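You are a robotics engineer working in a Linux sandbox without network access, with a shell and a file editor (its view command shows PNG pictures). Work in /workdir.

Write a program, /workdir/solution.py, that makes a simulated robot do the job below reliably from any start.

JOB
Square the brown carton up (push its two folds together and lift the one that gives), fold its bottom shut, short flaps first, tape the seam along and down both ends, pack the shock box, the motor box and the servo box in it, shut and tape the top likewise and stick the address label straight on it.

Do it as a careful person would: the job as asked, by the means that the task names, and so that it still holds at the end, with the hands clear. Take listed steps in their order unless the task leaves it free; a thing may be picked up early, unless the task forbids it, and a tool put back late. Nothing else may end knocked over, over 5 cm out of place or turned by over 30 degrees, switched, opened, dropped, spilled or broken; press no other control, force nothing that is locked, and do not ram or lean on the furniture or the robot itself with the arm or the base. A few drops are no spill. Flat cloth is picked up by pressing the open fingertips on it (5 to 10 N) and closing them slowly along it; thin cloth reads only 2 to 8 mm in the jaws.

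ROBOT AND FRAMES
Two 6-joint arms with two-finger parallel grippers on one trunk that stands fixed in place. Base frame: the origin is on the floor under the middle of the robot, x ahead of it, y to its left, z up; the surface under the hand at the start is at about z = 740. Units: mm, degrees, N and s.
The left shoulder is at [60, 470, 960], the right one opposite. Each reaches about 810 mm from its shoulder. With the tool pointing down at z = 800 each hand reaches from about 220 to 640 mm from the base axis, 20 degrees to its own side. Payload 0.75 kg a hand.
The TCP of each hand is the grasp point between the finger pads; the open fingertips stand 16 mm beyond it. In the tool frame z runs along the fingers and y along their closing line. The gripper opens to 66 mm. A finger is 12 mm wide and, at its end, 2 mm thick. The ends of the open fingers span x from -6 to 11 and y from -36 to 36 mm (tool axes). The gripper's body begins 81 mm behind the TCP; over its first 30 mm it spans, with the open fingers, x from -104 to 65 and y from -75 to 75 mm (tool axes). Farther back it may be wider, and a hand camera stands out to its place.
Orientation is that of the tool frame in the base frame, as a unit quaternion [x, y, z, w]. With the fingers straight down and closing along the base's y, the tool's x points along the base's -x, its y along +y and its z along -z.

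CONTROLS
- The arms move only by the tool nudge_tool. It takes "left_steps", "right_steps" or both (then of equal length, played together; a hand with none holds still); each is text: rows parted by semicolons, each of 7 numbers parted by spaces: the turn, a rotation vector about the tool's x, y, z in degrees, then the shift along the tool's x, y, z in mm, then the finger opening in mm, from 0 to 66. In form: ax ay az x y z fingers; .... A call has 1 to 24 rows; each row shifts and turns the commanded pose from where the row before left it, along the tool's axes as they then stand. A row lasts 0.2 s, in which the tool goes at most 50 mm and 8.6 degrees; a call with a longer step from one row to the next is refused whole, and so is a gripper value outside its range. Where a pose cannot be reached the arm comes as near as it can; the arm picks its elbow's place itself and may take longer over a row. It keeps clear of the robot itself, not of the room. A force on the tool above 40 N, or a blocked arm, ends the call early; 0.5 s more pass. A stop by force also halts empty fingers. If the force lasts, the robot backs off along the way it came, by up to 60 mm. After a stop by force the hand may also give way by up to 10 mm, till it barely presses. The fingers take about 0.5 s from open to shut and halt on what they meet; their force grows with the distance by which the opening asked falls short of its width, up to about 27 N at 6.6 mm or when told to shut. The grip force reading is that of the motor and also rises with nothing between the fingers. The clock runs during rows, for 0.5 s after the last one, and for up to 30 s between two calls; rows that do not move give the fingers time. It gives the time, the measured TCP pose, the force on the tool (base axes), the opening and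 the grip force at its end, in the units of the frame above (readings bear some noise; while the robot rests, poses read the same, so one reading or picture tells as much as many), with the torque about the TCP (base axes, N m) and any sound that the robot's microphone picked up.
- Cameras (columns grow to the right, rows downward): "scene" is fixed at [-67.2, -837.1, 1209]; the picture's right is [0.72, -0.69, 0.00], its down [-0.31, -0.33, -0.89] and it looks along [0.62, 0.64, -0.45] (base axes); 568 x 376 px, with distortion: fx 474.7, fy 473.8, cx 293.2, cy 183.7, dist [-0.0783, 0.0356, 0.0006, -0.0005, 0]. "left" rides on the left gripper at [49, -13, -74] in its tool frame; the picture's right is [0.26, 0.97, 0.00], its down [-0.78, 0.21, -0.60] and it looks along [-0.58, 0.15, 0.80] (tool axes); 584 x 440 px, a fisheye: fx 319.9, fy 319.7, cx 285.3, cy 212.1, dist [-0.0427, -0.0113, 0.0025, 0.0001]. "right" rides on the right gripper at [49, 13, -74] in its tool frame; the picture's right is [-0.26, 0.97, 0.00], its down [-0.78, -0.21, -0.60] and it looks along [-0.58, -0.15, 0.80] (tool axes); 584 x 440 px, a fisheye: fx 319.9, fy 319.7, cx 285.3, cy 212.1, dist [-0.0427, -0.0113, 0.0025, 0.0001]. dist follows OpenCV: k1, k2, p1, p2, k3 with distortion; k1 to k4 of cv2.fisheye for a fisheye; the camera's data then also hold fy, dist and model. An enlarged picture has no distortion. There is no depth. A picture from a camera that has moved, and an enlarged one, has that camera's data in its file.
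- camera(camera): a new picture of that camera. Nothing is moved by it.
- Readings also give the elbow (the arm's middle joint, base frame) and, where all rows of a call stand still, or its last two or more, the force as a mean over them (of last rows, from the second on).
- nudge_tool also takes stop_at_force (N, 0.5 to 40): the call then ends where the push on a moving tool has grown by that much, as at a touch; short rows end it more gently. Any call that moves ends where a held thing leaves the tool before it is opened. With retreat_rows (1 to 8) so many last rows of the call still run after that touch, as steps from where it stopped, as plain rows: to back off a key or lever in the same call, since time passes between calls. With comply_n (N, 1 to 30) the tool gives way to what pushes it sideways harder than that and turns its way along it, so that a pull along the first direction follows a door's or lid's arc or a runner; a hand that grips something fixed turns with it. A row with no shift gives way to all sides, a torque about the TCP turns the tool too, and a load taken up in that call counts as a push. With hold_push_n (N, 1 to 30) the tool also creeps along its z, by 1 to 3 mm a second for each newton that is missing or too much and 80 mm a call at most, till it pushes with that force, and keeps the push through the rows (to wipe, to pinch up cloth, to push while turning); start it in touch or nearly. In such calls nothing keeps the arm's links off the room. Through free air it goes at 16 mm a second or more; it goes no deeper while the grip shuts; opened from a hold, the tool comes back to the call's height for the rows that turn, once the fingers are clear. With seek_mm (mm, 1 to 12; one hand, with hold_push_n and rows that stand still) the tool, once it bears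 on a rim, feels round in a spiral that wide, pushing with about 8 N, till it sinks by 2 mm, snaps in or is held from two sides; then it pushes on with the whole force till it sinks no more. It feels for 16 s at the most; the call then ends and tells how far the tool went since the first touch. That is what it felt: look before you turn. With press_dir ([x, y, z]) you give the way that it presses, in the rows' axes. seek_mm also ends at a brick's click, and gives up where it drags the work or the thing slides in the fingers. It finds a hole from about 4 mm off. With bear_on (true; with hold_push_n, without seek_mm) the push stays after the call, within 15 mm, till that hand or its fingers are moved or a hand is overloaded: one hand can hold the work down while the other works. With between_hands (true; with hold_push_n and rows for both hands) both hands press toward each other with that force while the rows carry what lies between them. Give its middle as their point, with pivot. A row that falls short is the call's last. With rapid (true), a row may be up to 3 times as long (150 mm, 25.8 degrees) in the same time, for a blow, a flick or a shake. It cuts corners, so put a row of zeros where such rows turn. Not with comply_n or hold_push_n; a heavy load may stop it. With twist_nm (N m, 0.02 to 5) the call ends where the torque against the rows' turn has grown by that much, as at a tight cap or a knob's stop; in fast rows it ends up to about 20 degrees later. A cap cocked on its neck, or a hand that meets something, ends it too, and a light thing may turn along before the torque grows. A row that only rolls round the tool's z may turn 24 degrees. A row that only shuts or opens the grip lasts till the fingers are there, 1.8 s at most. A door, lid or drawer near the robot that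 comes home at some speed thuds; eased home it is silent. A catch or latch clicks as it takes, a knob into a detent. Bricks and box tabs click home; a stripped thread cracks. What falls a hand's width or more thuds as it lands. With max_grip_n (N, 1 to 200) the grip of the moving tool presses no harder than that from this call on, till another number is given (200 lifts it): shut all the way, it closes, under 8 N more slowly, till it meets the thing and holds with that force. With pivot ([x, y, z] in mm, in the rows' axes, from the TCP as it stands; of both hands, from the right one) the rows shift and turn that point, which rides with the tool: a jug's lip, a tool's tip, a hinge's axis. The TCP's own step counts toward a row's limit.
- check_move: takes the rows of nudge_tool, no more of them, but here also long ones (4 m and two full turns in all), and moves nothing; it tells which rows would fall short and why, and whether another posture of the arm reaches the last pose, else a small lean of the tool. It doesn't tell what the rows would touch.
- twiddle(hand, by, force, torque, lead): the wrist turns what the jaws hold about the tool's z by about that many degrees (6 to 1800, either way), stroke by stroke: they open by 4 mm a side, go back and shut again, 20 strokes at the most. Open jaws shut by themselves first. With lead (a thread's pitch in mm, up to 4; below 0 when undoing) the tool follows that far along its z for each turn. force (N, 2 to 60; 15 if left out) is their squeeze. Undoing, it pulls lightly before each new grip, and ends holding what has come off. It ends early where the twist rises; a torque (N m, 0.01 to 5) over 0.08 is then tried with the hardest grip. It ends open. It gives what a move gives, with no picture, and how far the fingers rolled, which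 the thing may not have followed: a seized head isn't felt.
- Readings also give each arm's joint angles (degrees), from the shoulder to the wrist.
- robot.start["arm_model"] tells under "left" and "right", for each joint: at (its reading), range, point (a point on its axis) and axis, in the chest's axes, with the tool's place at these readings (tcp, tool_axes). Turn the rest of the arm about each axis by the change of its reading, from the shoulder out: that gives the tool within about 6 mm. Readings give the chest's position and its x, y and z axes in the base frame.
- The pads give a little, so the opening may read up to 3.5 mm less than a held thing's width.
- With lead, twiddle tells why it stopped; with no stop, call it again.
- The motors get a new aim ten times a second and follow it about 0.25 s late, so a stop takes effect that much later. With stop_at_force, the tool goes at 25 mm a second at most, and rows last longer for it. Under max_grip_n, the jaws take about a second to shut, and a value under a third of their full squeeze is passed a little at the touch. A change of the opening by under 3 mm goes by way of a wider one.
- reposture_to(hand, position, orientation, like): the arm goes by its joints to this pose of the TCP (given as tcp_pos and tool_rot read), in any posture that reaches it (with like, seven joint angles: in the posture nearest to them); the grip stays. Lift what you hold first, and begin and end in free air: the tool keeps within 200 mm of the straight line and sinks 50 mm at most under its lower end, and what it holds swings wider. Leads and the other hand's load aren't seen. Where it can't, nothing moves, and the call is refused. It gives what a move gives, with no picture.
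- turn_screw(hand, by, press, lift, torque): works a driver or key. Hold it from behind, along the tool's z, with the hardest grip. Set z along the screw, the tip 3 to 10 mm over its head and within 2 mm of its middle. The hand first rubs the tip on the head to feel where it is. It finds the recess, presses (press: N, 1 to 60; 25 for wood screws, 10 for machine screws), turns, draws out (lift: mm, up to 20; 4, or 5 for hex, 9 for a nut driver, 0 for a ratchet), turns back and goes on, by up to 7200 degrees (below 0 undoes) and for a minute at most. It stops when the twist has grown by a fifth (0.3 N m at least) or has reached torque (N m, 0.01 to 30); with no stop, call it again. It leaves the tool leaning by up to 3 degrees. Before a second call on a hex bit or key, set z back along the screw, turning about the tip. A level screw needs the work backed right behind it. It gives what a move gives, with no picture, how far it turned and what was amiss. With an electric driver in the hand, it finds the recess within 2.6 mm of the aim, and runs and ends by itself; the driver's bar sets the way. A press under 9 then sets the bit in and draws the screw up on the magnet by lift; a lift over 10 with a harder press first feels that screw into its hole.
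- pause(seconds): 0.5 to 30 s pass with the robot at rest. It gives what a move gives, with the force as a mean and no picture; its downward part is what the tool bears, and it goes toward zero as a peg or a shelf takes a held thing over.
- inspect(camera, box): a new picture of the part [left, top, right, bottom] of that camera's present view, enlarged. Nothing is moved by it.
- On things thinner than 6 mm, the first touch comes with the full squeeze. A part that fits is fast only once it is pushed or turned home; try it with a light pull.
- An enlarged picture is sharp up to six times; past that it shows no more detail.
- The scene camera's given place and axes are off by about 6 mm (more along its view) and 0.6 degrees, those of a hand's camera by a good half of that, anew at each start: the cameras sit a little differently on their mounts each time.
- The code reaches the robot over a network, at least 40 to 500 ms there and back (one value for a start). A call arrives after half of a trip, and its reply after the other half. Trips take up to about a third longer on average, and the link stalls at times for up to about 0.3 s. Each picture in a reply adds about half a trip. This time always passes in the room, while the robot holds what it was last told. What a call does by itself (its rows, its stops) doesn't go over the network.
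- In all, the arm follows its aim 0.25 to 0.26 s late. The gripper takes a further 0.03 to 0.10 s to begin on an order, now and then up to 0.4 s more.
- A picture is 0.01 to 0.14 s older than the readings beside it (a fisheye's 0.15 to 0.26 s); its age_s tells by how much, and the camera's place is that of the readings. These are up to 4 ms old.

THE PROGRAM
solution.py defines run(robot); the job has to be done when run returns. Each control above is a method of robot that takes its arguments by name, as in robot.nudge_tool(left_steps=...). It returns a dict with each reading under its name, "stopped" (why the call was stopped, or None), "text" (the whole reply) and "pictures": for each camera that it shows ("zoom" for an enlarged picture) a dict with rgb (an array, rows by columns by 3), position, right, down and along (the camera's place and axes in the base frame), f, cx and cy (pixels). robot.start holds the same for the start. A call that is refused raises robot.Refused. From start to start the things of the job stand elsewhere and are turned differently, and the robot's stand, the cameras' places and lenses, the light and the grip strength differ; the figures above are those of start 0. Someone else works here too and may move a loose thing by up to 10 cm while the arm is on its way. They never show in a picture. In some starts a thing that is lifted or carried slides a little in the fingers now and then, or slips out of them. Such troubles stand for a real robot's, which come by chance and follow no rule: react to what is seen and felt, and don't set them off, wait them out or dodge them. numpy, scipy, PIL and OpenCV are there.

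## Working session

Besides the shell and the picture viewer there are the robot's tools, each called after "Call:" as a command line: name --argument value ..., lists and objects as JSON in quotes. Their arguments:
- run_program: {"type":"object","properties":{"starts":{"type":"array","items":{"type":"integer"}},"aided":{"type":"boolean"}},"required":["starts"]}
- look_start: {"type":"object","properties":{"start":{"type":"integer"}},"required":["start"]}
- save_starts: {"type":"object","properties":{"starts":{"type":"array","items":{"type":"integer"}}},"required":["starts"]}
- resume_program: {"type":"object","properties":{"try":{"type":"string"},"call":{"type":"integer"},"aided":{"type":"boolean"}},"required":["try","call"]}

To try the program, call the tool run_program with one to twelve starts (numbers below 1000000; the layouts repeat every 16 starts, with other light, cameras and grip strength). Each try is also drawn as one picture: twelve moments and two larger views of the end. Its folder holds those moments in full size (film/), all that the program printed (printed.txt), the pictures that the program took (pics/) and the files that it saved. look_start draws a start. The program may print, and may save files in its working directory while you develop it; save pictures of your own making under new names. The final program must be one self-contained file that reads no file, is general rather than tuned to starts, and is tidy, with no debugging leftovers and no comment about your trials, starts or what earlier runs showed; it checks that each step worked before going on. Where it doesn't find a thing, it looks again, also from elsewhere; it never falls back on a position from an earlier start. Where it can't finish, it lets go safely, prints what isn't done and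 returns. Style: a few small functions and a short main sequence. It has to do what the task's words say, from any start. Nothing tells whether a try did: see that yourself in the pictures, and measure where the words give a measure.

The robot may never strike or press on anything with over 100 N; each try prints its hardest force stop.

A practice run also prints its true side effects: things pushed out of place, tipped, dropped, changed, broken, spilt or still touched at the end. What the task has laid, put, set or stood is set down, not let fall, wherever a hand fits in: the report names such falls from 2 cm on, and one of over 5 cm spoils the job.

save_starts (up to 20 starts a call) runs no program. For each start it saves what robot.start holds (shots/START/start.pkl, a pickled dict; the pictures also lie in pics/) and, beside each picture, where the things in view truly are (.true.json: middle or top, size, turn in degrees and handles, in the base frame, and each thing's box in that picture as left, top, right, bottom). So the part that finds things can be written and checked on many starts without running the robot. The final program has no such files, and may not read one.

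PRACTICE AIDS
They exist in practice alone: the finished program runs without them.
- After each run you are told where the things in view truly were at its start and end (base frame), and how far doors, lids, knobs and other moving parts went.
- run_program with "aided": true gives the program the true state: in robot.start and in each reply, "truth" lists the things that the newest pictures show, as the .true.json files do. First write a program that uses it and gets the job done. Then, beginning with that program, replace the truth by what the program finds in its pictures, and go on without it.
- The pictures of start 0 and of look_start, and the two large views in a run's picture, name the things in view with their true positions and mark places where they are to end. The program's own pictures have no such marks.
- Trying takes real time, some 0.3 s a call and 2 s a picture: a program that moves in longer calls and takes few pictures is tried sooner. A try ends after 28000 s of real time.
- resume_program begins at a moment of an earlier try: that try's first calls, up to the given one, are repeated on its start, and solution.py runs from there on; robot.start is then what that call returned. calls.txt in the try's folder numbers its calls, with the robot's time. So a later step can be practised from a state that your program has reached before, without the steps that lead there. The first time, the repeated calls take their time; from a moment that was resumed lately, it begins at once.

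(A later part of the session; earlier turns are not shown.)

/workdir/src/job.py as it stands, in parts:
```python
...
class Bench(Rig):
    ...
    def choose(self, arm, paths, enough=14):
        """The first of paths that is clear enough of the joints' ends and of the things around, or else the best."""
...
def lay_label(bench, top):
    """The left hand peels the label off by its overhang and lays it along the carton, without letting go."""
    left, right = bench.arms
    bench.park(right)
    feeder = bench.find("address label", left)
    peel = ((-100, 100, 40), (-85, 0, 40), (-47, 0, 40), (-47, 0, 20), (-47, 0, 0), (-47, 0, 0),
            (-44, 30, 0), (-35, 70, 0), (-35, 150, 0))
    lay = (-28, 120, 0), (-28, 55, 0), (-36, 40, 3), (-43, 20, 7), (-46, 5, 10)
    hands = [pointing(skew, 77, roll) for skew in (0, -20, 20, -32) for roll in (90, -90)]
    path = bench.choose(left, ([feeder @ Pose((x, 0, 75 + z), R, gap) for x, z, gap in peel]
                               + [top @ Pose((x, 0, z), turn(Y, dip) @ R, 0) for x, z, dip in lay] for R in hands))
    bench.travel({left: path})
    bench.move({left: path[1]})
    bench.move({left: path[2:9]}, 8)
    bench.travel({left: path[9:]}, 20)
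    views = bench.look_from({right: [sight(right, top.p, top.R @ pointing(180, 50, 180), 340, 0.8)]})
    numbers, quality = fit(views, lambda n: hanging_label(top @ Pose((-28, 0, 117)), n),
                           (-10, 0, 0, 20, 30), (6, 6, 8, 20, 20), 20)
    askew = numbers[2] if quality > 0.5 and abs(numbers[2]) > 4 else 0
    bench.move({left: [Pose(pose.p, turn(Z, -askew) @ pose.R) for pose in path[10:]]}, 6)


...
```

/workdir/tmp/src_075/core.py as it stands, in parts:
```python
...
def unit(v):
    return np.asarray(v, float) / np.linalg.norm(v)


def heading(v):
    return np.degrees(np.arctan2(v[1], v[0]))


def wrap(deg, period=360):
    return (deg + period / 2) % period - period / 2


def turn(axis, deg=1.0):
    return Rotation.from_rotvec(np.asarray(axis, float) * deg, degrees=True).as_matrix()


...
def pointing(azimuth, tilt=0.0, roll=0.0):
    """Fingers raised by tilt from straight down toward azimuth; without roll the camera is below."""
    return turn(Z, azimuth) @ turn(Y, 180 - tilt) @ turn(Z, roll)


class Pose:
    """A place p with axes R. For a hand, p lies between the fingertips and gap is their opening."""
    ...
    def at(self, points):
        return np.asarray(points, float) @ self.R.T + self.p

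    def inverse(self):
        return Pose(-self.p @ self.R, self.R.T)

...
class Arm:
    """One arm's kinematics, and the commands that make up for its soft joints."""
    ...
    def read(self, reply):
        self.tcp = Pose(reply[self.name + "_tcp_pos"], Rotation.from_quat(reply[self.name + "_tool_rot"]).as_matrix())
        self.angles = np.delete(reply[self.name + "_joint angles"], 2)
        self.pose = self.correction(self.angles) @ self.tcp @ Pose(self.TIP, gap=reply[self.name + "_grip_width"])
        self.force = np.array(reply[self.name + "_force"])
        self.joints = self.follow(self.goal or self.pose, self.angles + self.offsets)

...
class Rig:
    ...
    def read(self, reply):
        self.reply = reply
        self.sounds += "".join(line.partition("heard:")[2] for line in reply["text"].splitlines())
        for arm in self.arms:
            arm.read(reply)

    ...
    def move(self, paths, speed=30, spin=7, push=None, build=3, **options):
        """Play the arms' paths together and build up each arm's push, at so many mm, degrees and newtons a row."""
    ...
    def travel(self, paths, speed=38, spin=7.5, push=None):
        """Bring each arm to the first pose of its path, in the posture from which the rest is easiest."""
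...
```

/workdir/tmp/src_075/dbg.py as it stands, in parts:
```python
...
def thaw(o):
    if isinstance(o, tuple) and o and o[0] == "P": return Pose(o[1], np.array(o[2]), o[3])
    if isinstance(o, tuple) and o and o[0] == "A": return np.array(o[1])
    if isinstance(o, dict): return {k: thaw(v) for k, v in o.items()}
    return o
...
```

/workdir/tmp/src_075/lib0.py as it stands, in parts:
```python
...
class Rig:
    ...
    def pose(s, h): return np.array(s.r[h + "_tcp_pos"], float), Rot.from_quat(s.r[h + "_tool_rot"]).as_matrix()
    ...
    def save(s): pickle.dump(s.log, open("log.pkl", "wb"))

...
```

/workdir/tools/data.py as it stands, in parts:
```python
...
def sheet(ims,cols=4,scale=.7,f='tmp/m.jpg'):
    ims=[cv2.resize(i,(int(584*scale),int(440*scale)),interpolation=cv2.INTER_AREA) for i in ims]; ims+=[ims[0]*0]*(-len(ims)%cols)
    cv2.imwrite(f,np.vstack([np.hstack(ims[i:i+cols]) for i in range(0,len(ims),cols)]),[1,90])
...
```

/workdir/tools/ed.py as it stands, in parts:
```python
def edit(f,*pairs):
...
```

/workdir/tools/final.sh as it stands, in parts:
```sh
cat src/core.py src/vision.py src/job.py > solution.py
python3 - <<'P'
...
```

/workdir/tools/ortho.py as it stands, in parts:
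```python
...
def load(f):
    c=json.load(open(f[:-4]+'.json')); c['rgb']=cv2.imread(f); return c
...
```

```bash
cd /workdir && for d in runs/0[3-7]*; do if grep -q -E "def (stick_label|label)" $d/solution.py 2>/dev/null; then echo -n "$(basename $d) "; fi; done; echo; sed -n '/^def lay_label/,/^STEPS/p;' tmp/src_065/job.py | head -70; sed -n '/^def stick_label/,/^STEPS/p' tmp/job_061.py | head -70
```

```text
054_start2 055_start2 056_start0 056_start15 056_start2 056_start6 057_start0 057_start15 057_start2 057_start6 058_start0 059_start0 060_start0 060_start15 060_start3 060_start9 061_start0 061_start15 061_start3 061_start9 062_start9 063_start9 064_start9 065_start1600 065_start1601 065_start1604 065_start1605 065_start1608 065_start1612 065_start1614 065_start1615 066_start1600 066_start1602 066_start1603 066_start1604 066_start1606 066_start1607 066_start1609 066_start1610 066_start1611 066_start1613 066_start1614 066_start1615 067_start1603 068_start1603 069_start1603 070_start1603 071_start3200 071_start3201 071_start3203 071_start3204 071_start3205 071_start3207 071_start3208 071_start3209 071_start3212 071_start3213 071_start3214 071_start3215 072_start3200 073_start4801 073_start4802 073_start4803 073_start4804 073_start4805 073_start4806 073_start4807 073_start4808 073_start4809 073_start4812 073_start4814 073_start4815 074_start6400 074_start6401 074_start6403 074_start6404 074_start6405 074_start6409 074_start6410 074_start6411 074_start6412 074_start6413 074_start6414 074_start6415 075_start8001 075_start8002 075_start8003 075_start8005 075_start8006 075_start8007 075_start8008 075_start8010 075_start8012 075_start8013 075_start8014 075_start8015 
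def stick_label(bench):
    """The left hand peels the label off by its overhang and lays it along the carton; the right presses it down."""
    left, right = bench.arms
    bench.park(right)
    feeder, top = bench.find("address label", left), bench.end(left) @ Pose((100, 18, 7))
    peel = (-100, 100, 40), (-85, 0, 40), (-47, 0, 40), (-47, 0, 20), (-47, 0, 0), (-47, 0, 0), (-44, 30, 0), (-35, 70, 0), (-35, 150, 0)
    lay = (-28, 120, 0), (-28, 55, 0), (-36, 40, 3), (-43, 20, 7), (-46, 5, 10)
    path = bench.choose(left, ([feeder @ Pose((x, 0, 75 + z), pointing(skew, 77, roll), gap) for x, z, gap in peel]
                               + [top @ Pose((x, 0, z), turn(Y, dip) @ pointing(skew, 77, roll), 0) for x, z, dip in lay]
                               for skew in (0, -20, 20, -32) for roll in (90, -90)))

    def dab(x, up):
        return top @ Pose((x, 0, up), pointing(180, 35), 30)

    def press(*places):
        for x in places:
            bench.move({right: [right.goal + Z * 15, dab(x, 15)]}, 12)
            bench.move({right: dab(x, 0)}, 5, push={right: -6 * Z})

    bench.travel({left: path})
    bench.move({left: path[1]})
    bench.move({left: path[2:9]}, 8)
    bench.travel({left: path[9:]}, 20)
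    bench.move({left: path[10:]}, 6)
    bench.travel({right: [dab(90, 70), dab(-48, 0)]})
    press(45, 10)
    bench.grip(left, 8)
    bench.move({left: left.goal + top.R @ (-40, 0, 3)}, 5)
    bench.move({left: left.goal + top.R @ (-60, 0, 80)})
    press(-20, -48)
    bench.move({right: [right.goal + Z * 20, dab(40, 120)]}, 15)
    bench.locate()
```

```bash
cd /workdir && cat > tmp/lab2.py <<'E'
import sys; sys.path.insert(0,'tools')
from data import *
for d in sorted(glob.glob('runs/0[67]*_*')):
    try: log,notes=pickle.load(open(d+'/log.pkl','rb'))
    except Exception as ex: continue
    fin=None
    for e in log:
        if e[3].get('truth'):
            T={t['name']:t for t in e[3]['truth']}
            if 'address label' in T and 835<T['address label']['centre'][2]<850: fin=T['address label']; TT=T
    if not fin: continue
    sel=[]
    for e in log:
        if e[1]=='nudge_tool' and any(w.startswith(('stick_label','lay_label')) for w in e[5]) and 'left_steps' in e[2]:
            st=thaw(e[4]['left'])
            if st['goal'].gap==0 and 845<st['goal'].p[2]<860: sel.append(e)
    if not sel: continue
    e=sel[-1]; a=Arm('left',-1); vars(a).update(thaw(e[4]['left'])); a.read(e[3]); C=thaw(e[4]['g'])['carton']
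    top=C@Pose(R=turn(Z,180))
    g=top.R.T@a.goal.R; m=top.R.T@a.pose.R
    ng=g[:,1]*np.sign(g[2,1]); nm=m[:,1]*np.sign(m[2,1])
    print(d[5:],'tilt',fin['tilt'],fin['foot_top_z'],'skew %.0f'%heading(g[:,2]),'ysign',np.sign(g[2,1]),'pad normal goal',np.degrees(ng[:2]),'read',np.degrees(nm[:2]),'yaw err %.0f'%wrap(fin['yaw']+90-C.yaw,180),'pos',top.inverse().at(fin['centre']))
E
python3 tmp/lab2.py | cut -c1-300
```

```text
064_start9 tilt 5 [845.0, 850.0] skew -21 ysign 1.0 pad normal goal [21.6 -4.4] read [21.1 -5.2] yaw err -2 pos [-6.6 16.7  6. ]
065_start1605 tilt 1 [845.0, 846.0] skew 0 ysign 1.0 pad normal goal [22.4  0. ] read [22.  -0.4] yaw err -1 pos [-4.7 15.4  4. ]
065_start1608 tilt 4 [844.0, 849.0] skew -21 ysign 1.0 pad normal goal [21.6 -4.4] read [21.1 -4.7] yaw err -1 pos [-7.  21.1  6. ]
066_start1602 tilt 5 [845.0, 850.0] skew -21 ysign 1.0 pad normal goal [21.6 -4.4] read [20.7 -4.8] yaw err -3 pos [1.1 6.1 6. ]
066_start1606 tilt 6 [845.0, 850.0] skew -21 ysign 1.0 pad normal goal [21.6 -4.4] read [21. -6.] yaw err -2 pos [-9.7 24.3  6. ]
066_start1609 tilt 4 [844.0, 850.0] skew -21 ysign 1.0 pad normal goal [21.6 -4.4] read [20.9 -4.9] yaw err -1 pos [-10.9  20.5   6. ]
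066_start1610 tilt 4 [844.0, 850.0] skew -21 ysign 1.0 pad normal goal [21.6 -4.4] read [20.8 -5. ] yaw err -1 pos [-2.3 21.1  6. ]
066_start1611 tilt 4 [844.0, 849.0] skew -21 ysign 1.0 pad normal goal [21.6 -4.4] read [21.1 -4.8] yaw err -2 pos [-5.5 23.9  6. ]
066_start1613 tilt 6 [844.0, 850.0] skew -21 ysign 1.0 pad normal goal [21.6 -4.4] read [20.5 -4.7] yaw err 0 pos [-9.7 17.7  6. ]
071_start3201 tilt 1 [844.0, 845.0] skew -12 ysign 1.0 pad normal goal [22.  -0.9] read [21.8 -1.4] yaw err -0 pos [-5.5 23.8  4. ]
071_start3205 tilt 4 [844.0, 852.0] skew -21 ysign 1.0 pad normal goal [21.6 -4.4] read [20.8 -4.5] yaw err -1 pos [-1.5 13.6  7. ]
071_start3207 tilt 0 [845.0, 846.0] skew -34 ysign 1.0 pad normal goal [20.5 -6.8] read [20.1 -6.9] yaw err -1 pos [-6.8 23.4  4. ]
071_start3208 tilt 5 [845.0, 850.0] skew -21 ysign 1.0 pad normal goal [21.6 -4.4] read [20.9 -5. ] yaw err -1 pos [-5.3 25.9  6. ]
071_start3213 tilt 4 [844.0, 849.0] skew -21 ysign 1.0 pad normal goal [21.6 -4.4] read [21.2 -4.6] yaw err -1 pos [-11.2  17.1   6. ]
073_start4802 tilt 0 [844.0, 846.0] skew -21 ysign 1.0 pad normal goal [21.6 -4.4] read [21.  -4.7] yaw err -4 pos [-2.8  6.6  4. ]
073_start4803 tilt 5 [845.0, 850.0] skew -21 ysign 1.0 pad normal goal [21.6 -4.4] read [21. -5.] yaw err -1 pos [-13.7  18.3   6. ]
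073_start4806 tilt 5 [845.0, 850.0] skew -21 ysign 1.0 pad normal goal [21.6 -4.4] read [20.9 -4.8] yaw err -1 pos [-7.1 18.8  6. ]
073_start4807 tilt 6 [845.0, 852.0] skew -34 ysign 1.0 pad normal goal [20.5 -6.8] read [19.5 -7.1] yaw err -2 pos [-7.2 19.2  7. ]
073_start4808 tilt 4 [844.0, 850.0] skew -21 ysign 1.0 pad normal goal [21.6 -4.4] read [20.8 -4.9] yaw err -1 pos [-2.7 20.9  6. ]
074_start6400 tilt 4 [844.0, 851.0] skew -21 ysign 1.0 pad normal goal [21.6 -4.4] read [20.8 -5. ] yaw err -1 pos [-4.4 15.5  7. ]
074_start6401 tilt 7 [845.0, 851.0] skew -34 ysign 1.0 pad normal goal [20.5 -6.8] read [20.  -7.3] yaw err -1 pos [-6.4 28.6  7. ]
074_start6404 tilt 0 [844.0, 846.0] skew -21 ysign 1.0 pad normal goal [21.6 -4.4] read [21.2 -4.2] yaw err -2 pos [-9.9 21.8  4. ]
074_start6405 tilt 4 [844.0, 850.0] skew -21 ysign 1.0 pad normal goal [21.6 -4.4] read [21.  -4.3] yaw err -2 pos [-3.3 14.1  6. ]
074_start6409 tilt 5 [845.0, 850.0] skew -21 ysign 1.0 pad normal goal [21.6 -4.4] read [21. -5.] yaw err -2 pos [-7.5 18.6  7. ]
074_start6411 tilt 4 [844.0, 849.0] skew -21 ysign 1.0 pad normal goal [21.6 -4.4] read [20.9 -4.7] yaw err -1 pos [-5.4 24.9  6. ]
074_start6412 tilt 4 [844.0, 851.0] skew -21 ysign -1.0 pad normal goal [21.6 -4.4] read [21.1 -4.6] yaw err -2 pos [-4.2  4.8  7. ]
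074_start6415 tilt 1 [845.0, 845.0] skew -21 ysign 1.0 pad normal goal [21.6 -4.4] read [21.9 -4.9] yaw err 3 pos [-12.3  20.1   4. ]
```

```bash
cd /workdir && sed -n '180,190p;290,365p' runs/075_start8003/calls.txt | cut -c1-110 | grep -v nudge_tool; ls pics | head; python3 - <<'E'
import glob,json,numpy as np
from PIL import Image, ImageDraw
ds=sorted(glob.glob('runs/075_start*'))
M=Image.new('RGB',(1280,720)); 
for i,d in enumerate(ds):
    c=[]
    for f in sorted(glob.glob(d+'/pics/*_right.json')):
        j=json.load(open(f)); p=j['position']; a=j['along']
        if 1040<p[2]<1110 and int(f.split('/')[-1][:3])>250 and -330<p[1]<-180: c.append((f,np.round(p),np.round(a,2)))
    print(d[-4:],[(f[-14:-11],p.tolist()) for f,p,a in c])
    if c:
        t=Image.open(c[-1][0][:-4]+'png').resize((320,240),Image.LANCZOS); ImageDraw.Draw(t).text((4,4),d[-4:]+' '+c[-1][0][-14:-11],fill='yellow'); M.paste(t,((i%4)*320,(i//4)*240))
M.save('tmp/in075.png')
E
```

```text
183 463.9 s pause
184 464.1 s camera
185 464.4 s camera
291 748.2 s pause
292 748.4 s camera
295 757.9 s pause
296 758.0 s camera
297 758.3 s camera
302 775.3 s pause
303 775.5 s camera
313 799.6 s pause
314 799.8 s camera
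317 809.3 s pause
318 809.4 s camera
319 809.7 s camera
325 832.1 s pause
330 853.1 s pause
334 864.9 s pause
335 865.0 s camera
336 865.4 s camera
341 884.0 s pause
344 891.6 s pause
345 891.8 s camera
346 892.0 s camera
351 913.9 s pause
353 915.9 s pause
354 916.1 s camera
362 935.3 s pause
363 935.5 s camera
365 941.4 s pause
8001 [('312', [295.0, -293.0, 1088.0]), ('336', [284.0, -271.0, 1088.0]), ('371', [269.0, -242.0, 1085.0])]
8002 [('309', [303.0, -299.0, 1090.0]), ('347', [292.0, -277.0, 1090.0]), ('382', [279.0, -249.0, 1089.0])]
8003 [('340', [297.0, -311.0, 1085.0]), ('363', [282.0, -285.0, 1084.0])]
8005 [('311', [324.0, -320.0, 1092.0]), ('335', [313.0, -296.0, 1092.0]), ('370', [297.0, -266.0, 1092.0])]
8006 [('360', [328.0, -266.0, 1084.0]), ('394', [314.0, -243.0, 1085.0]), ('435', [297.0, -213.0, 1084.0]), ('458', [297.0, -213.0, 1084.0])]
8007 [('326', [306.0, -298.0, 1089.0]), ('364', [295.0, -274.0, 1088.0]), ('399', [278.0, -243.0, 1089.0])]
8008 [('310', [310.0, -284.0, 1088.0]), ('344', [298.0, -259.0, 1088.0]), ('378', [282.0, -231.0, 1087.0])]
8010 [('311', [326.0, -277.0, 1086.0]), ('352', [319.0, -259.0, 1085.0]), ('387', [305.0, -230.0, 1085.0])]
8012 [('305', [322.0, -312.0, 1088.0]), ('328', [312.0, -288.0, 1088.0]), ('363', [298.0, -259.0, 1086.0])]
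8013 [('306', [319.0, -301.0, 1088.0]), ('329', [310.0, -277.0, 1089.0]), ('364', [295.0, -248.0, 1089.0])]
8014 [('309', [318.0, -276.0, 1091.0]), ('344', [308.0, -258.0, 1090.0]), ('379', [292.0, -228.0, 1089.0])]
8015 [('296', [328.0, -327.0, 1085.0]), ('331', [319.0, -302.0, 1084.0]), ('354', [305.0, -274.0, 1083.0])]
```

View /workdir/tmp/in075.png

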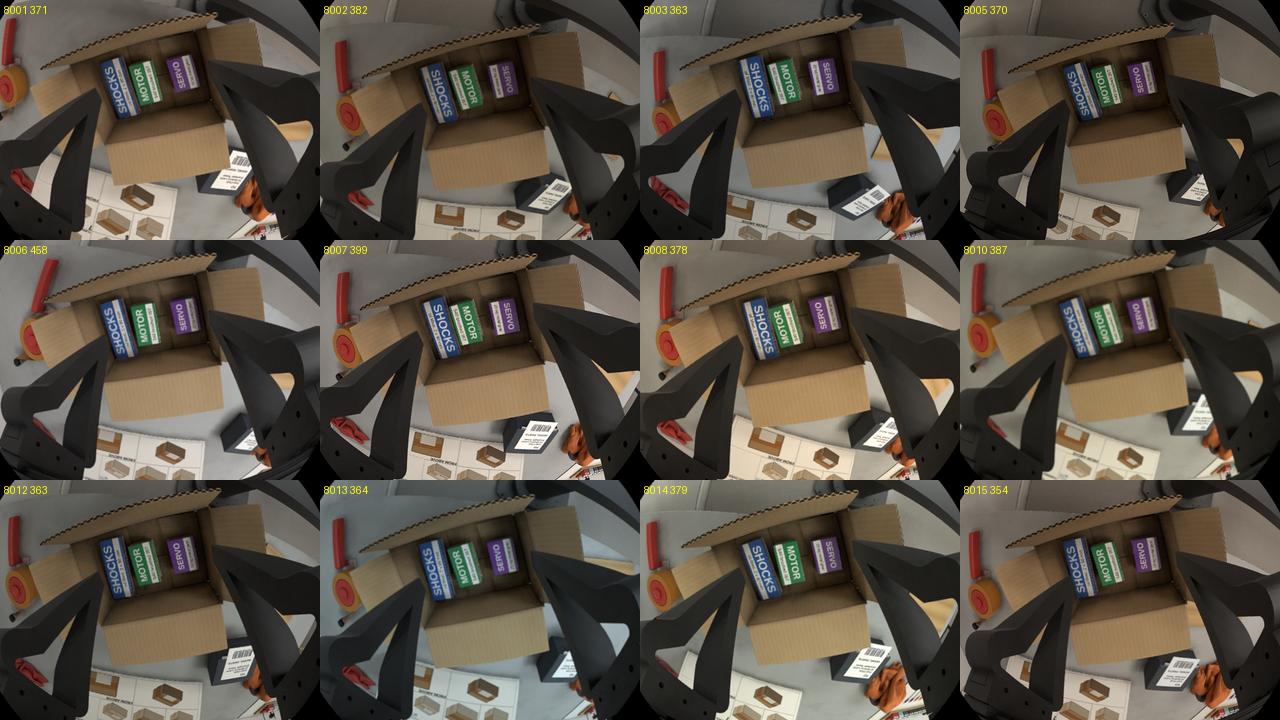

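```bash
cd /workdir && cat > tools/ends.py <<'E'
"""ends.py run: montages of the carton after the bottom's taping, after packing and at the end"""
import glob, sys, json
import numpy as np, cv2
from PIL import Image, ImageDraw
run=sys.argv[1]
def crop(f,label,P):
    j=json.load(open(f[:-3]+'json')); im=Image.open(f).convert('RGB'); a=np.array(im).astype(float)
    m=cv2.morphologyEx(((a[...,0]>a[...,2]*1.2)&(a[...,0]>40)).astype(np.uint8),cv2.MORPH_CLOSE,np.ones((9,9)))
    q=np.array([j['right'],j['down'],j['along']])@(P-np.array(j['position'])); th=np.arctan2(np.hypot(*q[:2]),q[2]); x,y=np.array([j['cx'],j['cy']])+j['f']*th*q[:2]/np.hypot(*q[:2])
    Y,X=np.mgrid[:440,:584]
    for _ in range(4):
        w=m*(np.hypot(X-x,Y-y)<85); x,y=(w*X).sum()/w.sum(),(w*Y).sum()/w.sum()
    t=im.crop((int(x-95),int(y-95),int(x+95),int(y+95))).resize((250,250),Image.LANCZOS); ImageDraw.Draw(t).text((4,4),label,fill='yellow'); return t
def save(tiles,name,cols):
    w,h=tiles[0].size; M=Image.new('RGB',(w*cols,h*-(-len(tiles)//cols)))
    for i,t in enumerate(tiles): M.paste(t,((i%cols)*w,(i//cols)*h))
    M.save(f'tmp/{name}_{run}.png')
bottom,inside,end=[],[],[]
for d in sorted(glob.glob(f'runs/{run}_start*')):
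    s=d.split('start')[1]; fs=sorted(glob.glob(d+'/pics/*.png'),key=lambda f:int(f.split('/')[-1].split('_')[0]))[3:]
    n=[int(f.split('/')[-1].split('_')[0]) for f in fs]; k=''.join('L' if 'left' in f else 'R' for f in fs)
    i=next((i for i in range(22,len(fs)-1) if k[i-3:i+2]=='RRLLR' and n[i+1]==n[i]+1 and n[i]-n[i-1]>25),None)
    if i: bottom+=[crop(f,s+' '+f.split('/')[-1],np.array([372,-240,870])) for f in fs[i:i+2]]
    end+=[crop(f,s+' '+f.split('/')[-1],np.array([372,-240,820])) for f in fs[-2:]]
    c=[f for f,m in zip(fs,n) if m>250 and 'right' in f and 1040<(p:=json.load(open(f[:-3]+'json'))['position'])[2]<1110 and -330<p[1]<-160]
    if c: t=Image.open(c[-1]).resize((320,240),Image.LANCZOS); ImageDraw.Draw(t).text((4,4),s,fill='yellow'); inside.append(t)
save(bottom,'bottom',6); save(end,'end',6); save(inside,'inside',4)
E
python3 tools/ends.py 075; python3 - <<'E'
from PIL import Image
import glob
a=Image.open(sorted(glob.glob('runs/075_start8008/film/*.png'))[-1]).crop((330,0,590,220)).resize((1040,880),Image.LANCZOS).rotate(35,Image.BICUBIC).crop((60,150,1000,780)); a.save('tmp/sheet.png')
E
```

```text
(no output)
```

View /workdir/tmp/bottom_075.png

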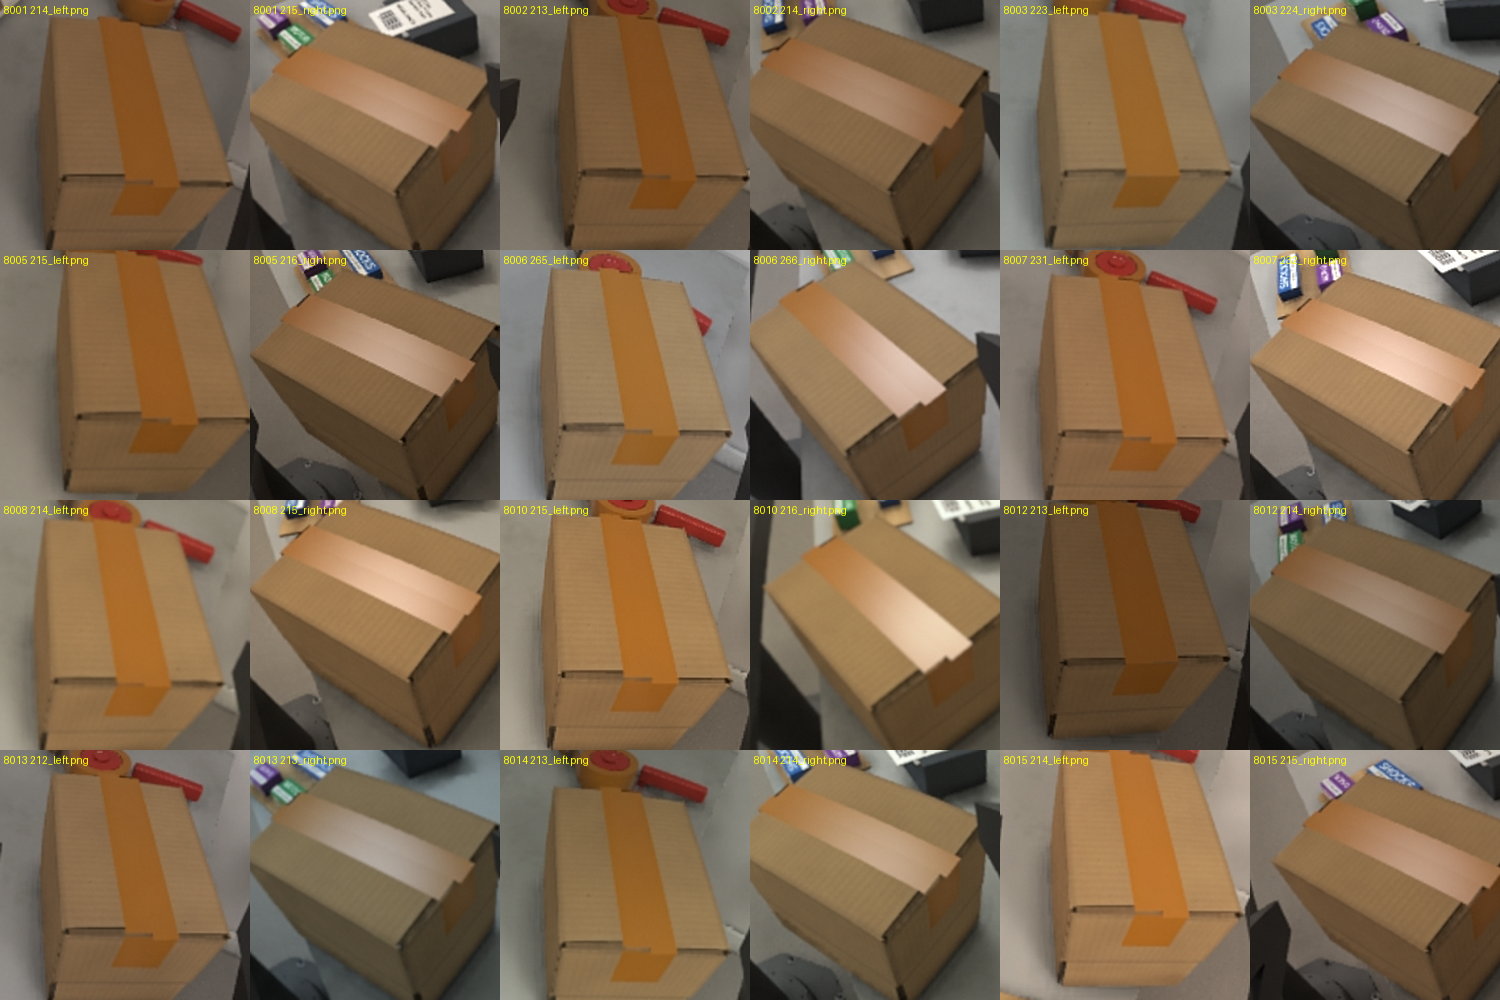

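View /workdir/tmp/sheet.png

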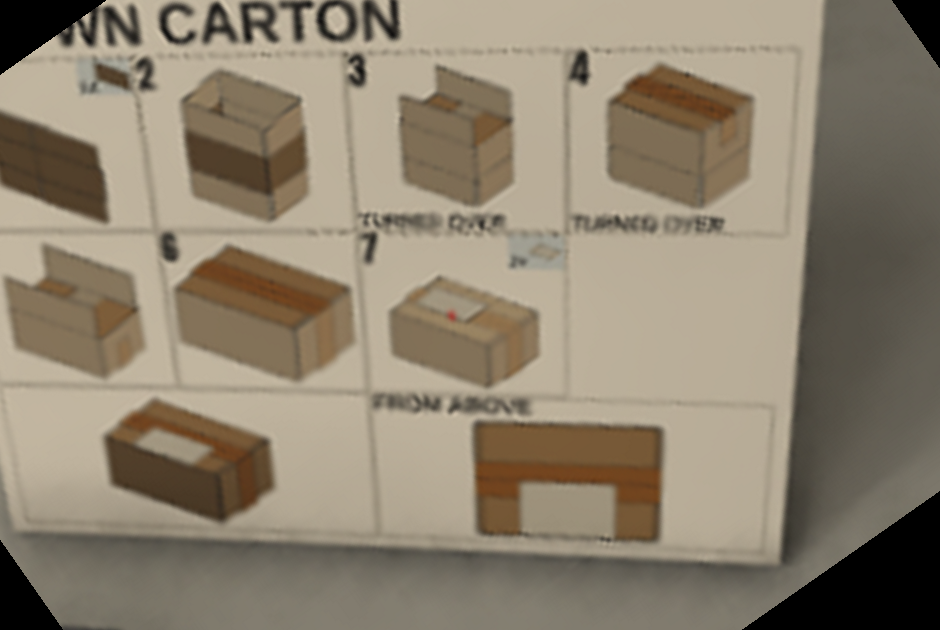

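```bash
cd /workdir && cat > tmp/lab3.py <<'E'
import sys; sys.path.insert(0,'tools')
from data import *
for d in sorted(glob.glob('runs/07[1-4]_*'))+sorted(glob.glob('runs/066_*')):
    try: log,notes=pickle.load(open(d+'/log.pkl','rb'))
    except Exception as ex: continue
    fin=None; TT={}; feed=None
    for e in log:
        if e[3].get('truth'):
            T={t['name']:t for t in e[3]['truth']}; TT.update(T)
            if 'address label' in T and 835<T['address label']['centre'][2]<850: fin=T['address label']
            if 'address label' in T and T['address label']['centre'][2]<820: feed=T['address label']
    if not fin: continue
    f,b=(np.array(TT[f'brown carton {k} top flap']['centre']) for k in('front','back'))
    mid=(f+b)/2; u=unit(f-b); side=np.sign(u[0]); u*=side; v=np.cross(u,Z)
    e=[e for e in log if e[1]=='nudge_tool' and any(w.startswith(('stick_label','lay_label')) for w in e[5]) and 'left_steps' in e[2] and thaw(e[4]['left'])['goal'].gap==0][-1]
    g=thaw(e[4]['g']); C=g['carton']; F=g['places']['address label']
    n=[x for x in notes if x[1]=='fit' and x[2][0].startswith('lay_label')]
    print(d[5:],'side',side,'label true (along, aside)',np.array([v,u])@(fin['centre']-mid),'carton est err',np.array([v,u])@(C.p-mid),'feeder err',F.inverse().at(feed['centre'])[:2],'fit',n and (n[-1][3][0][:3],round(n[-1][3][1],2)), 'yaw',wrap(fin['yaw']-heading(u),180).round(1))
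E
python3 tmp/lab3.py | cut -c1-250
```

```text
071_start3201 side 1.0 label true (along, aside) [-1.7 16.8] carton est err [ 2.6 -7.2] feeder err [ -72.3 -337.6] fit [] yaw -3.6
071_start3205 side 1.0 label true (along, aside) [ 0.4 15.6] carton est err [1.2 2. ] feeder err [-3.4 -1.5] fit [] yaw -3.9
071_start3207 side 1.0 label true (along, aside) [-5.4 17.6] carton est err [ 0.4 -6.1] feeder err [-0.2  7.7] fit [] yaw -3.2
071_start3208 side 1.0 label true (along, aside) [-6.6 20.6] carton est err [-2.7 -5.5] feeder err [-0.4  5.1] fit [] yaw -3.8
071_start3213 side 1.0 label true (along, aside) [-8.5 18.1] carton est err [2.  0.5] feeder err [-6.6  4.7] fit [] yaw -2.9
073_start4802 side 1.0 label true (along, aside) [-6.  12.7] carton est err [-3.4  6. ] feeder err [ 2.1 -9.4] fit [] yaw -5.8
073_start4803 side 1.0 label true (along, aside) [-8.7 15.2] carton est err [ 4.  -3.8] feeder err [-11.3   7. ] fit [] yaw -4.2
073_start4806 side 1.0 label true (along, aside) [-8.6 18. ] carton est err [-2.1 -1. ] feeder err [-0.1  1.2] fit [] yaw -2.9
073_start4807 side 1.0 label true (along, aside) [-6.2 13.8] carton est err [-0.2 -5.9] feeder err [-0.4  7.3] fit [] yaw -5.5
073_start4808 side 1.0 label true (along, aside) [-4.9 17. ] carton est err [-2.8 -4. ] feeder err [-0.3  2.3] fit [] yaw -3.2
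074_start6400 side 1.0 label true (along, aside) [-5.5 15.3] carton est err [-1.5 -0.3] feeder err [ 0.7 -2.4] fit [] yaw -2.9
074_start6401 side 1.0 label true (along, aside) [-8.9 22.2] carton est err [-3.7 -6.7] feeder err [4.7 3.9] fit [] yaw -3.8
074_start6404 side 1.0 label true (along, aside) [-8.5 22.7] carton est err [0.8 0.6] feeder err [-0.8  5. ] fit [] yaw -3.2
074_start6405 side 1.0 label true (along, aside) [-3.2 15.3] carton est err [-0.5  1.1] feeder err [-2.9 -0.8] fit [] yaw -3.9
074_start6409 side 1.0 label true (along, aside) [-6.7 17.8] carton est err [-0.3 -1.3] feeder err [-3.7  4.2] fit [] yaw -4.9
074_start6411 side 1.0 label true (along, aside) [-4.3 22. ] carton est err [ 0.1 -3.2] feeder err [0.7 3.2] fit [] yaw -3.6
074_start6412 side 1.0 label true (along, aside) [-8.9 15.4] carton est err [-4.8 10.4] feeder err [-6.5 -6.6] fit [] yaw -3.6
074_start6415 side 1.0 label true (along, aside) [-10.3  18.4] carton est err [ 0.8 -2.4] feeder err [ -65.4 -375.9] fit [] yaw -0.2
066_start1602 side 1.0 label true (along, aside) [-2.9 13.9] carton est err [-4.2  7.8] feeder err [  2.8 -11.6] fit [] yaw -4.2
066_start1606 side 1.0 label true (along, aside) [-11.6  22.8] carton est err [-2.7 -1.8] feeder err [-0.2  2. ] fit [] yaw -4.5
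066_start1609 side 1.0 label true (along, aside) [-8.8 18.4] carton est err [ 1.  -2.6] feeder err [-3.6  4.2] fit [] yaw -3.5
066_start1610 side 1.0 label true (along, aside) [-4.5 17.1] carton est err [-3.1 -4.1] feeder err [1.3 1.1] fit [] yaw -3.2
066_start1611 side 1.0 label true (along, aside) [-2.  20.4] carton est err [ 2.2 -3.7] feeder err [0.8 4. ] fit [] yaw -4.6
066_start1613 side 1.0 label true (along, aside) [-5.7 19.3] carton est err [3.1 1.1] feeder err [-6.7  4.8] fit [] yaw -2.6
```

```bash
cd /workdir && python3 - <<'E'
import sys; sys.path.insert(0,'tools')
from ed import edit
edit('src/job.py',
('    hands = [pointing(skew, 77, roll) for skew in (0, -20, 20, -32) for roll in (90, -90)]','    bench.travel({left: path})\n    bench.move({left: path[1]})\n    bench.move({left: path[2:9]}, 8)'),
'''
    def way(skew, roll):
        R = pointing(skew, 77, roll)
        level = turn(X, skew / 4) @ R    # the glue keeps any slant that the label has across its width
        return ([feeder @ Pose((x, 0, 75 + z), R, gap) for x, z, gap in peel]
                + [top @ Pose((x, 0, z), turn(Y, dip) @ level, 0) for x, z, dip in lay])

    path = bench.choose(left, (way(skew, roll) for skew in (0, -20, 20, -32) for roll in (90, -90)))
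''',
'Pose((100, 18, 7))','Pose((100, 27, 7))')
E
sed -n '/^def lay_label/,/^def label_askew/p' src/job.py; cat tools/dry.py | head -70; python3 tools/mk.py : && (GAM=53 python3 tools/dry.py > tmp/dry.txt 2>&1; cut -c1-220 tmp/dry.txt | grep -v "^pack:" | tail -50); bash tools/final.sh
```

```text
def lay_label(bench, top):
    """The left hand peels the label off by its overhang and lays it along the carton, without letting go."""
    left, right = bench.arms
    bench.park(right)
    feeder = bench.find("address label", left)
    peel = ((-100, 100, 40), (-85, 0, 40), (-47, 0, 40), (-47, 0, 20), (-47, 0, 0), (-47, 0, 0),
            (-44, 30, 0), (-35, 70, 0), (-35, 150, 0))
    lay = (-28, 120, 0), (-28, 55, 0), (-36, 40, 3), (-43, 20, 7), (-46, 5, 10)

    def way(skew, roll):
        R = pointing(skew, 77, roll)
        level = turn(X, skew / 4) @ R    # the glue keeps any slant that the label has across its width
        return ([feeder @ Pose((x, 0, 75 + z), R, gap) for x, z, gap in peel]
                + [top @ Pose((x, 0, z), turn(Y, dip) @ level, 0) for x, z, dip in lay])

    path = bench.choose(left, (way(skew, roll) for skew in (0, -20, 20, -32) for roll in (90, -90)))
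    bench.travel({left: path})
    bench.move({left: path[1]})
    bench.move({left: path[2:9]}, 8)
    bench.travel({left: path[9:]}, 20)
    views = bench.look_from({right: [sight(right, top.p, top.R @ pointing(180, 50, 180), 340, 0.8)]})
    numbers, quality = fit(views, lambda n: hanging_label(top @ Pose((-28, 0, 117)), n),
                           (-10, 0, 0, 20, 30), (6, 6, 8, 20, 20), 20)
    askew = numbers[2] if quality > 0.5 and abs(numbers[2]) > 4 else 0
    bench.move({left: [Pose(pose.p, turn(Z, -askew) @ pose.R) for pose in path[10:]]}, 6)


def label_askew(bench, top):
"""dry.py starts... [v]: kinematic dry run of solution.py with the true places in place of vision."""
import sys,os,pickle,json,io,contextlib,re
sys.path[:0]=['.','src']; sys.dont_write_bytecode=True
import numpy as np, lib0
from lib0 import *
import solution as S
GUN={0:(402,-645,1),1:(405,-630,0),2:(443,-558,3),3:(488,-603,2),4:(378,-568,0),5:(483,-568,-1),6:(435,-467,-4),7:(448,-562,-3),9:(438,-445,-1),10:(437,-571,-3),11:(436,-556,6),13:(455,-580,0),15:(503,-643,1),8:(460,-525,0),12:(460,-620,0),14:(470,-600,0)}
LIM=np.array([[-175,175],[-104,70],[12,170],[-165,165],[-105,126],[-175,175]])
TRUTH=pickle.load(open('tmp/truth.pkl','rb')) if os.path.exists('tmp/truth.pkl') else {}
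GOALS={L:[],R_:[]}; row=S.Arm.row
S.Arm.row=lambda a,p,f:(GOALS[a.name].append(p),row(a,p,f))[1]
class Mock:
    class Refused(Exception): pass
    def __init__(s,n):
        s.start=pickle.load(open(f'shots/{n}/start.pkl','rb')); s.T={}
        for c in ['scene','right','left']:
            for t in json.load(open(f'shots/{n}/pics/000_{c}.true.json'))['things']: s.T[t['name']]=t
        s.T.update(TRUTH.get(n,{})); s.w={}; s.t=0; s.n=0
        s.P={h:(np.array(s.start[h+'_tcp_pos']),Rot.from_quat(s.start[h+'_tool_rot']).as_matrix()) for h in SH}
        s.q={h:np.delete(s.start[h+'_joint angles'],2) for h in SH}; s.g={L:66,R_:66}; s.A=dict(s.P)
    def reply(s):
        r=dict(s.start); r['text']='heard: rip, rip'; r['stopped']=None
        for h in SH:
            r[h+'_tcp_pos']=list(s.P[h][0]); r[h+'_tool_rot']=list(Rot.from_matrix(s.P[h][1]).as_quat()); r[h+'_joint angles']=list(np.insert(s.q[h],2,0)); r[h+'_grip_width']=s.g[h]
        return r
    def nudge_tool(s,left_steps=None,right_steps=None,**o):
        s.n+=1; w=s.w.setdefault((' '.join(x[:11]+x[x.index(':'):] if len(x)>15 else x for x in s.where[:3]),s.rig.carton and int(s.rig.carton.p[2])),{}); g=s.rig
        rows={h:[[float(x) for x in r.split()] for r in t.split(';')] for h,t in ((L,left_steps),(R_,right_steps)) if t}
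        N=len(next(iter(rows.values()))); s.t+=N*.2+.8
        for k in range(N):
            for h in rows:
                r=rows[h][k]; p,R=s.P[h]; p,R=s.P[h]=(p+R@r[3:6],R@Rot.from_rotvec(r[:3],degrees=True).as_matrix()); s.g[h]=r[6]
                if np.linalg.norm(r[:3])>8.6 or np.linalg.norm(r[3:6])>50: w[h,'LONGROW']=1
                qs=[ik(h,p,R,f) for f in (1,-1)]; G=GOALS[h].pop(0)
                if qs[0] is None: w[h,'STRETCH']=round(reach(h,p,R)); continue
                q=min(qs,key=lambda q:abs(q-s.q[h]).max())
                if abs(q-s.q[h]).max()>35: w[h,'JUMP']=np.round(q).astype(int)
                s.q[h]=q
                if (q<LIM[:,0]+2).any() or (q>LIM[:,1]-2).any(): w[h,'LIMIT']=np.round(q).astype(int)
                p,R=s.A[h]=(G.at(-S.Arm.TIP),G.R)
                if k%2 and k<N-1: continue
                o_=L if h==R_ else R_; near=np.linalg.norm(s.P[L][0]-s.P[R_][0])<260
                if near: other=cKDTree(np.vstack(list(hand_points(o_,*s.A[o_],s.g[o_]).values())))
                for part,P in hand_points(h,p,R,r[6]).items():
                    ds={}
                    for n,pl in g.places.items():
                        if n=='tape gun':
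                            if part!='finger' or 'gun' not in s.where[0]:
                                if not any('take_gun' in x or 'roll_gun' in x or 'tape_lid' in x or 'put_gun' in x for x in s.where): ds['gun']=min(box_dist(P,pl.at(c)+Z*29,pl.R,z) for c,z in (((0,0,0),(120,22,34)),((123,26,0),(100,100,50)),((123,26,0),(30,30,58)),((205,-15,0),(85,60,52))))
                        elif n=='address label': ds['feeder']=box_dist(P,pl.at((26,0,37)),pl.R,(120,118,75))
                        elif n in S.BOXES and not(part=='finger' and re.search('box|pack',s.where[0])): ds[n[:5]]=box_dist(P,pl.at(Z*(6+S.BOXES[n][3]/2)),pl.R,S.BOXES[n][1:])
                    if g.carton and not s.where[0].startswith('roll_quarter'):
                        C=g.carton; H=C.p[2]-740; free=s.where[0].startswith('travel')
                        if free or part!='finger': ds['carton']=box_dist(P,C.p-Z*H/2,C.R,(214,155,H))+(0 if free else 6)
                        if free:
                            for k2,a in enumerate(g.flaps):
                                F=C@S.Pose(R=turn(Z,90*k2))@S.Pose(X*(76 if k2%2 else 106),turn(Y,-a)); ds['carton']=min(ds['carton'],box_dist(P,F.at(Z*38),F.R,(4,206 if k2%2 else 144,76)))
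                    ds['platform']=box_dist(P,[-35,0,790],np.eye(3),[400,1300,90])
                    if part not in('forearm','wrist'): ds['body']=box_dist(P,SH[h]-[0,0,40],np.eye(3),[150,150,230])
                    if part!='finger': ds['table']=P[:,2].min()-740
                    ds['leaflet']=(650+(P[:,2]-740)*.25-P[:,0]).min()
                    if near: ds['hand']=other.query(P)[0].min()-5
                    for nm,d in ds.items():
                        if d<8: w[h,part,nm]=min(round(d),w.get((h,part,nm),99))
        return s.reply()
    def __getattr__(s,k):
        def f(**kw): s.t+=kw.get('seconds',0)+.3; s.n+=1; return s.reply()
        return f
from scipy.spatial import cKDTree
def dry(n):
[ 517. -323.] 45
[ 457. -263.] 45
[ 373. -295.] -3
[ 455. -290.] -3
0:W-267,1179s,468  1:W-225,1172s,458  2:W-225,1189s,469  3:W-278,1143s,451  4:W-225,1199s,471  5:W-262,1161s,456  6:W-211,1191s,468  7:W-230,1224s,484  8:W-225,1191s,469  9:W-211,1193s,468  10:W-225,1196s,471  11:W-270,1
lay_label:1393 stick_label:1426 0 | L/merit=0:0 15:1;
bend_long_f:1004 fold_long_f:1035 841 | R/rail/gun=9:0;
fold_long_f:1035 841 | R/rail/gun=9:0;
bend_long_f:1004 fold_long_f:1039 841 | R/rail/gun=9:5;
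fold_long_f:1042 841 | R/rail/gun=9:5;
pressing:794 pinch_upper_flap:842 0 | L/merit=15:0;
pinch_upper:854 square_up:876 None | L/finger/motor=15:1; L/LIMIT=[ 69 69 42 -39 30 53]@15;
pinch_upper:855 square_up:876 None | L/LIMIT=[ 69 69 46 -38 31 53]@15; L/finger/motor=15:1;
pinch_upper:868 square_up:876 None | L/LIMIT=[ 69 69 45 -38 31 53]@15; L/finger/motor=15:1;
lay_label:1396 stick_label:1426 841 | L/LIMIT=[ 56 68 51 71 -37 33]@15;
unused def run
undefined top name
undefined top a
undefined top b
undefined top c
[] 1468 120
```

```bash
cd /workdir && ls runs/075_start8006/pics | grep png | tr '\n' ' '; cat runs/075_start8006/printed.txt; ls runs/075_start8006/film
```

```text
000_left.png 000_right.png 000_scene.png 007_left.png 008_right.png 012_left.png 013_right.png 017_left.png 018_right.png 024_left.png 025_right.png 030_left.png 031_right.png 035_left.png 036_right.png 042_left.png 043_right.png 050_right.png 060_right.png 098_left.png 099_right.png 102_left.png 103_right.png 123_left.png 124_right.png 135_left.png 136_right.png 145_left.png 155_right.png 159_right.png 172_right.png 175_left.png 209_right.png 212_right.png 224_right.png 227_left.png 265_left.png 266_right.png 278_left.png 279_right.png 291_left.png 292_right.png 304_left.png 305_right.png 323_left.png 324_right.png 329_left.png 340_left.png 341_right.png 348_right.png 360_right.png 364_left.png 375_left.png 376_right.png 383_right.png 394_right.png 398_left.png 410_left.png 411_right.png 417_right.png 431_left.png 432_right.png 435_right.png 438_left.png 439_right.png 445_right.png 458_right.png 462_left.png 463_right.png 480_left.png 481_right.png 490_left.png 491_right.png 500_left.png 509_right.png 512_right.png 524_right.png 527_left.png 562_left.png 563_right.png 569_left.png 579_right.png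 600_left.png 601_right.png Could not tape the bottom at attempt 1: the tape does not take on the right end
Could not pack the servo box at attempt 1: the right hand does not hold the servo box
The carton is packed, taped and labelled.
00_0s.png
01_42s.png
02_105s.png
03_156s.png
04_224s.png
05_358s.png
06_500s.png
07_772s.png
08_904s.png
09_1058s.png
10_1307s.png
11_1470s.png
```

```bash
cd /workdir && python3 - <<'E'
from PIL import Image, ImageDraw
d='runs/075_start8006/pics/'
fs=['172_right','175_left','209_right','212_right','227_left','398_left','417_right','431_left','438_left']
M=Image.new('RGB',(467*3,352*3))
for i,f in enumerate(fs):
    t=Image.open(d+f+'.png').resize((467,352),Image.LANCZOS); ImageDraw.Draw(t).text((4,4),f,fill='yellow'); M.paste(t,((i%3)*467,(i//3)*352))
M.save('tmp/m8006.jpg',quality=88)
E
cp src/job.py tmp/job_new.py; cp tmp/src_075/job.py src/job.py; python3 tools/mk.py : ; GAM=53 python3 tools/dry.py 0 15 2>&1 | cut -c1-200 | grep -i label; cp tmp/job_new.py src/job.py; bash tools/final.sh | tail -1
```

```text
lay_label:1387 stick_label:1421 0 | L/merit=0:0 15:1;
lay_label:1391 stick_label:1421 841 | L/LIMIT=[ 56 68 51 71 -37 33]@15;
[] 1468 120
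```

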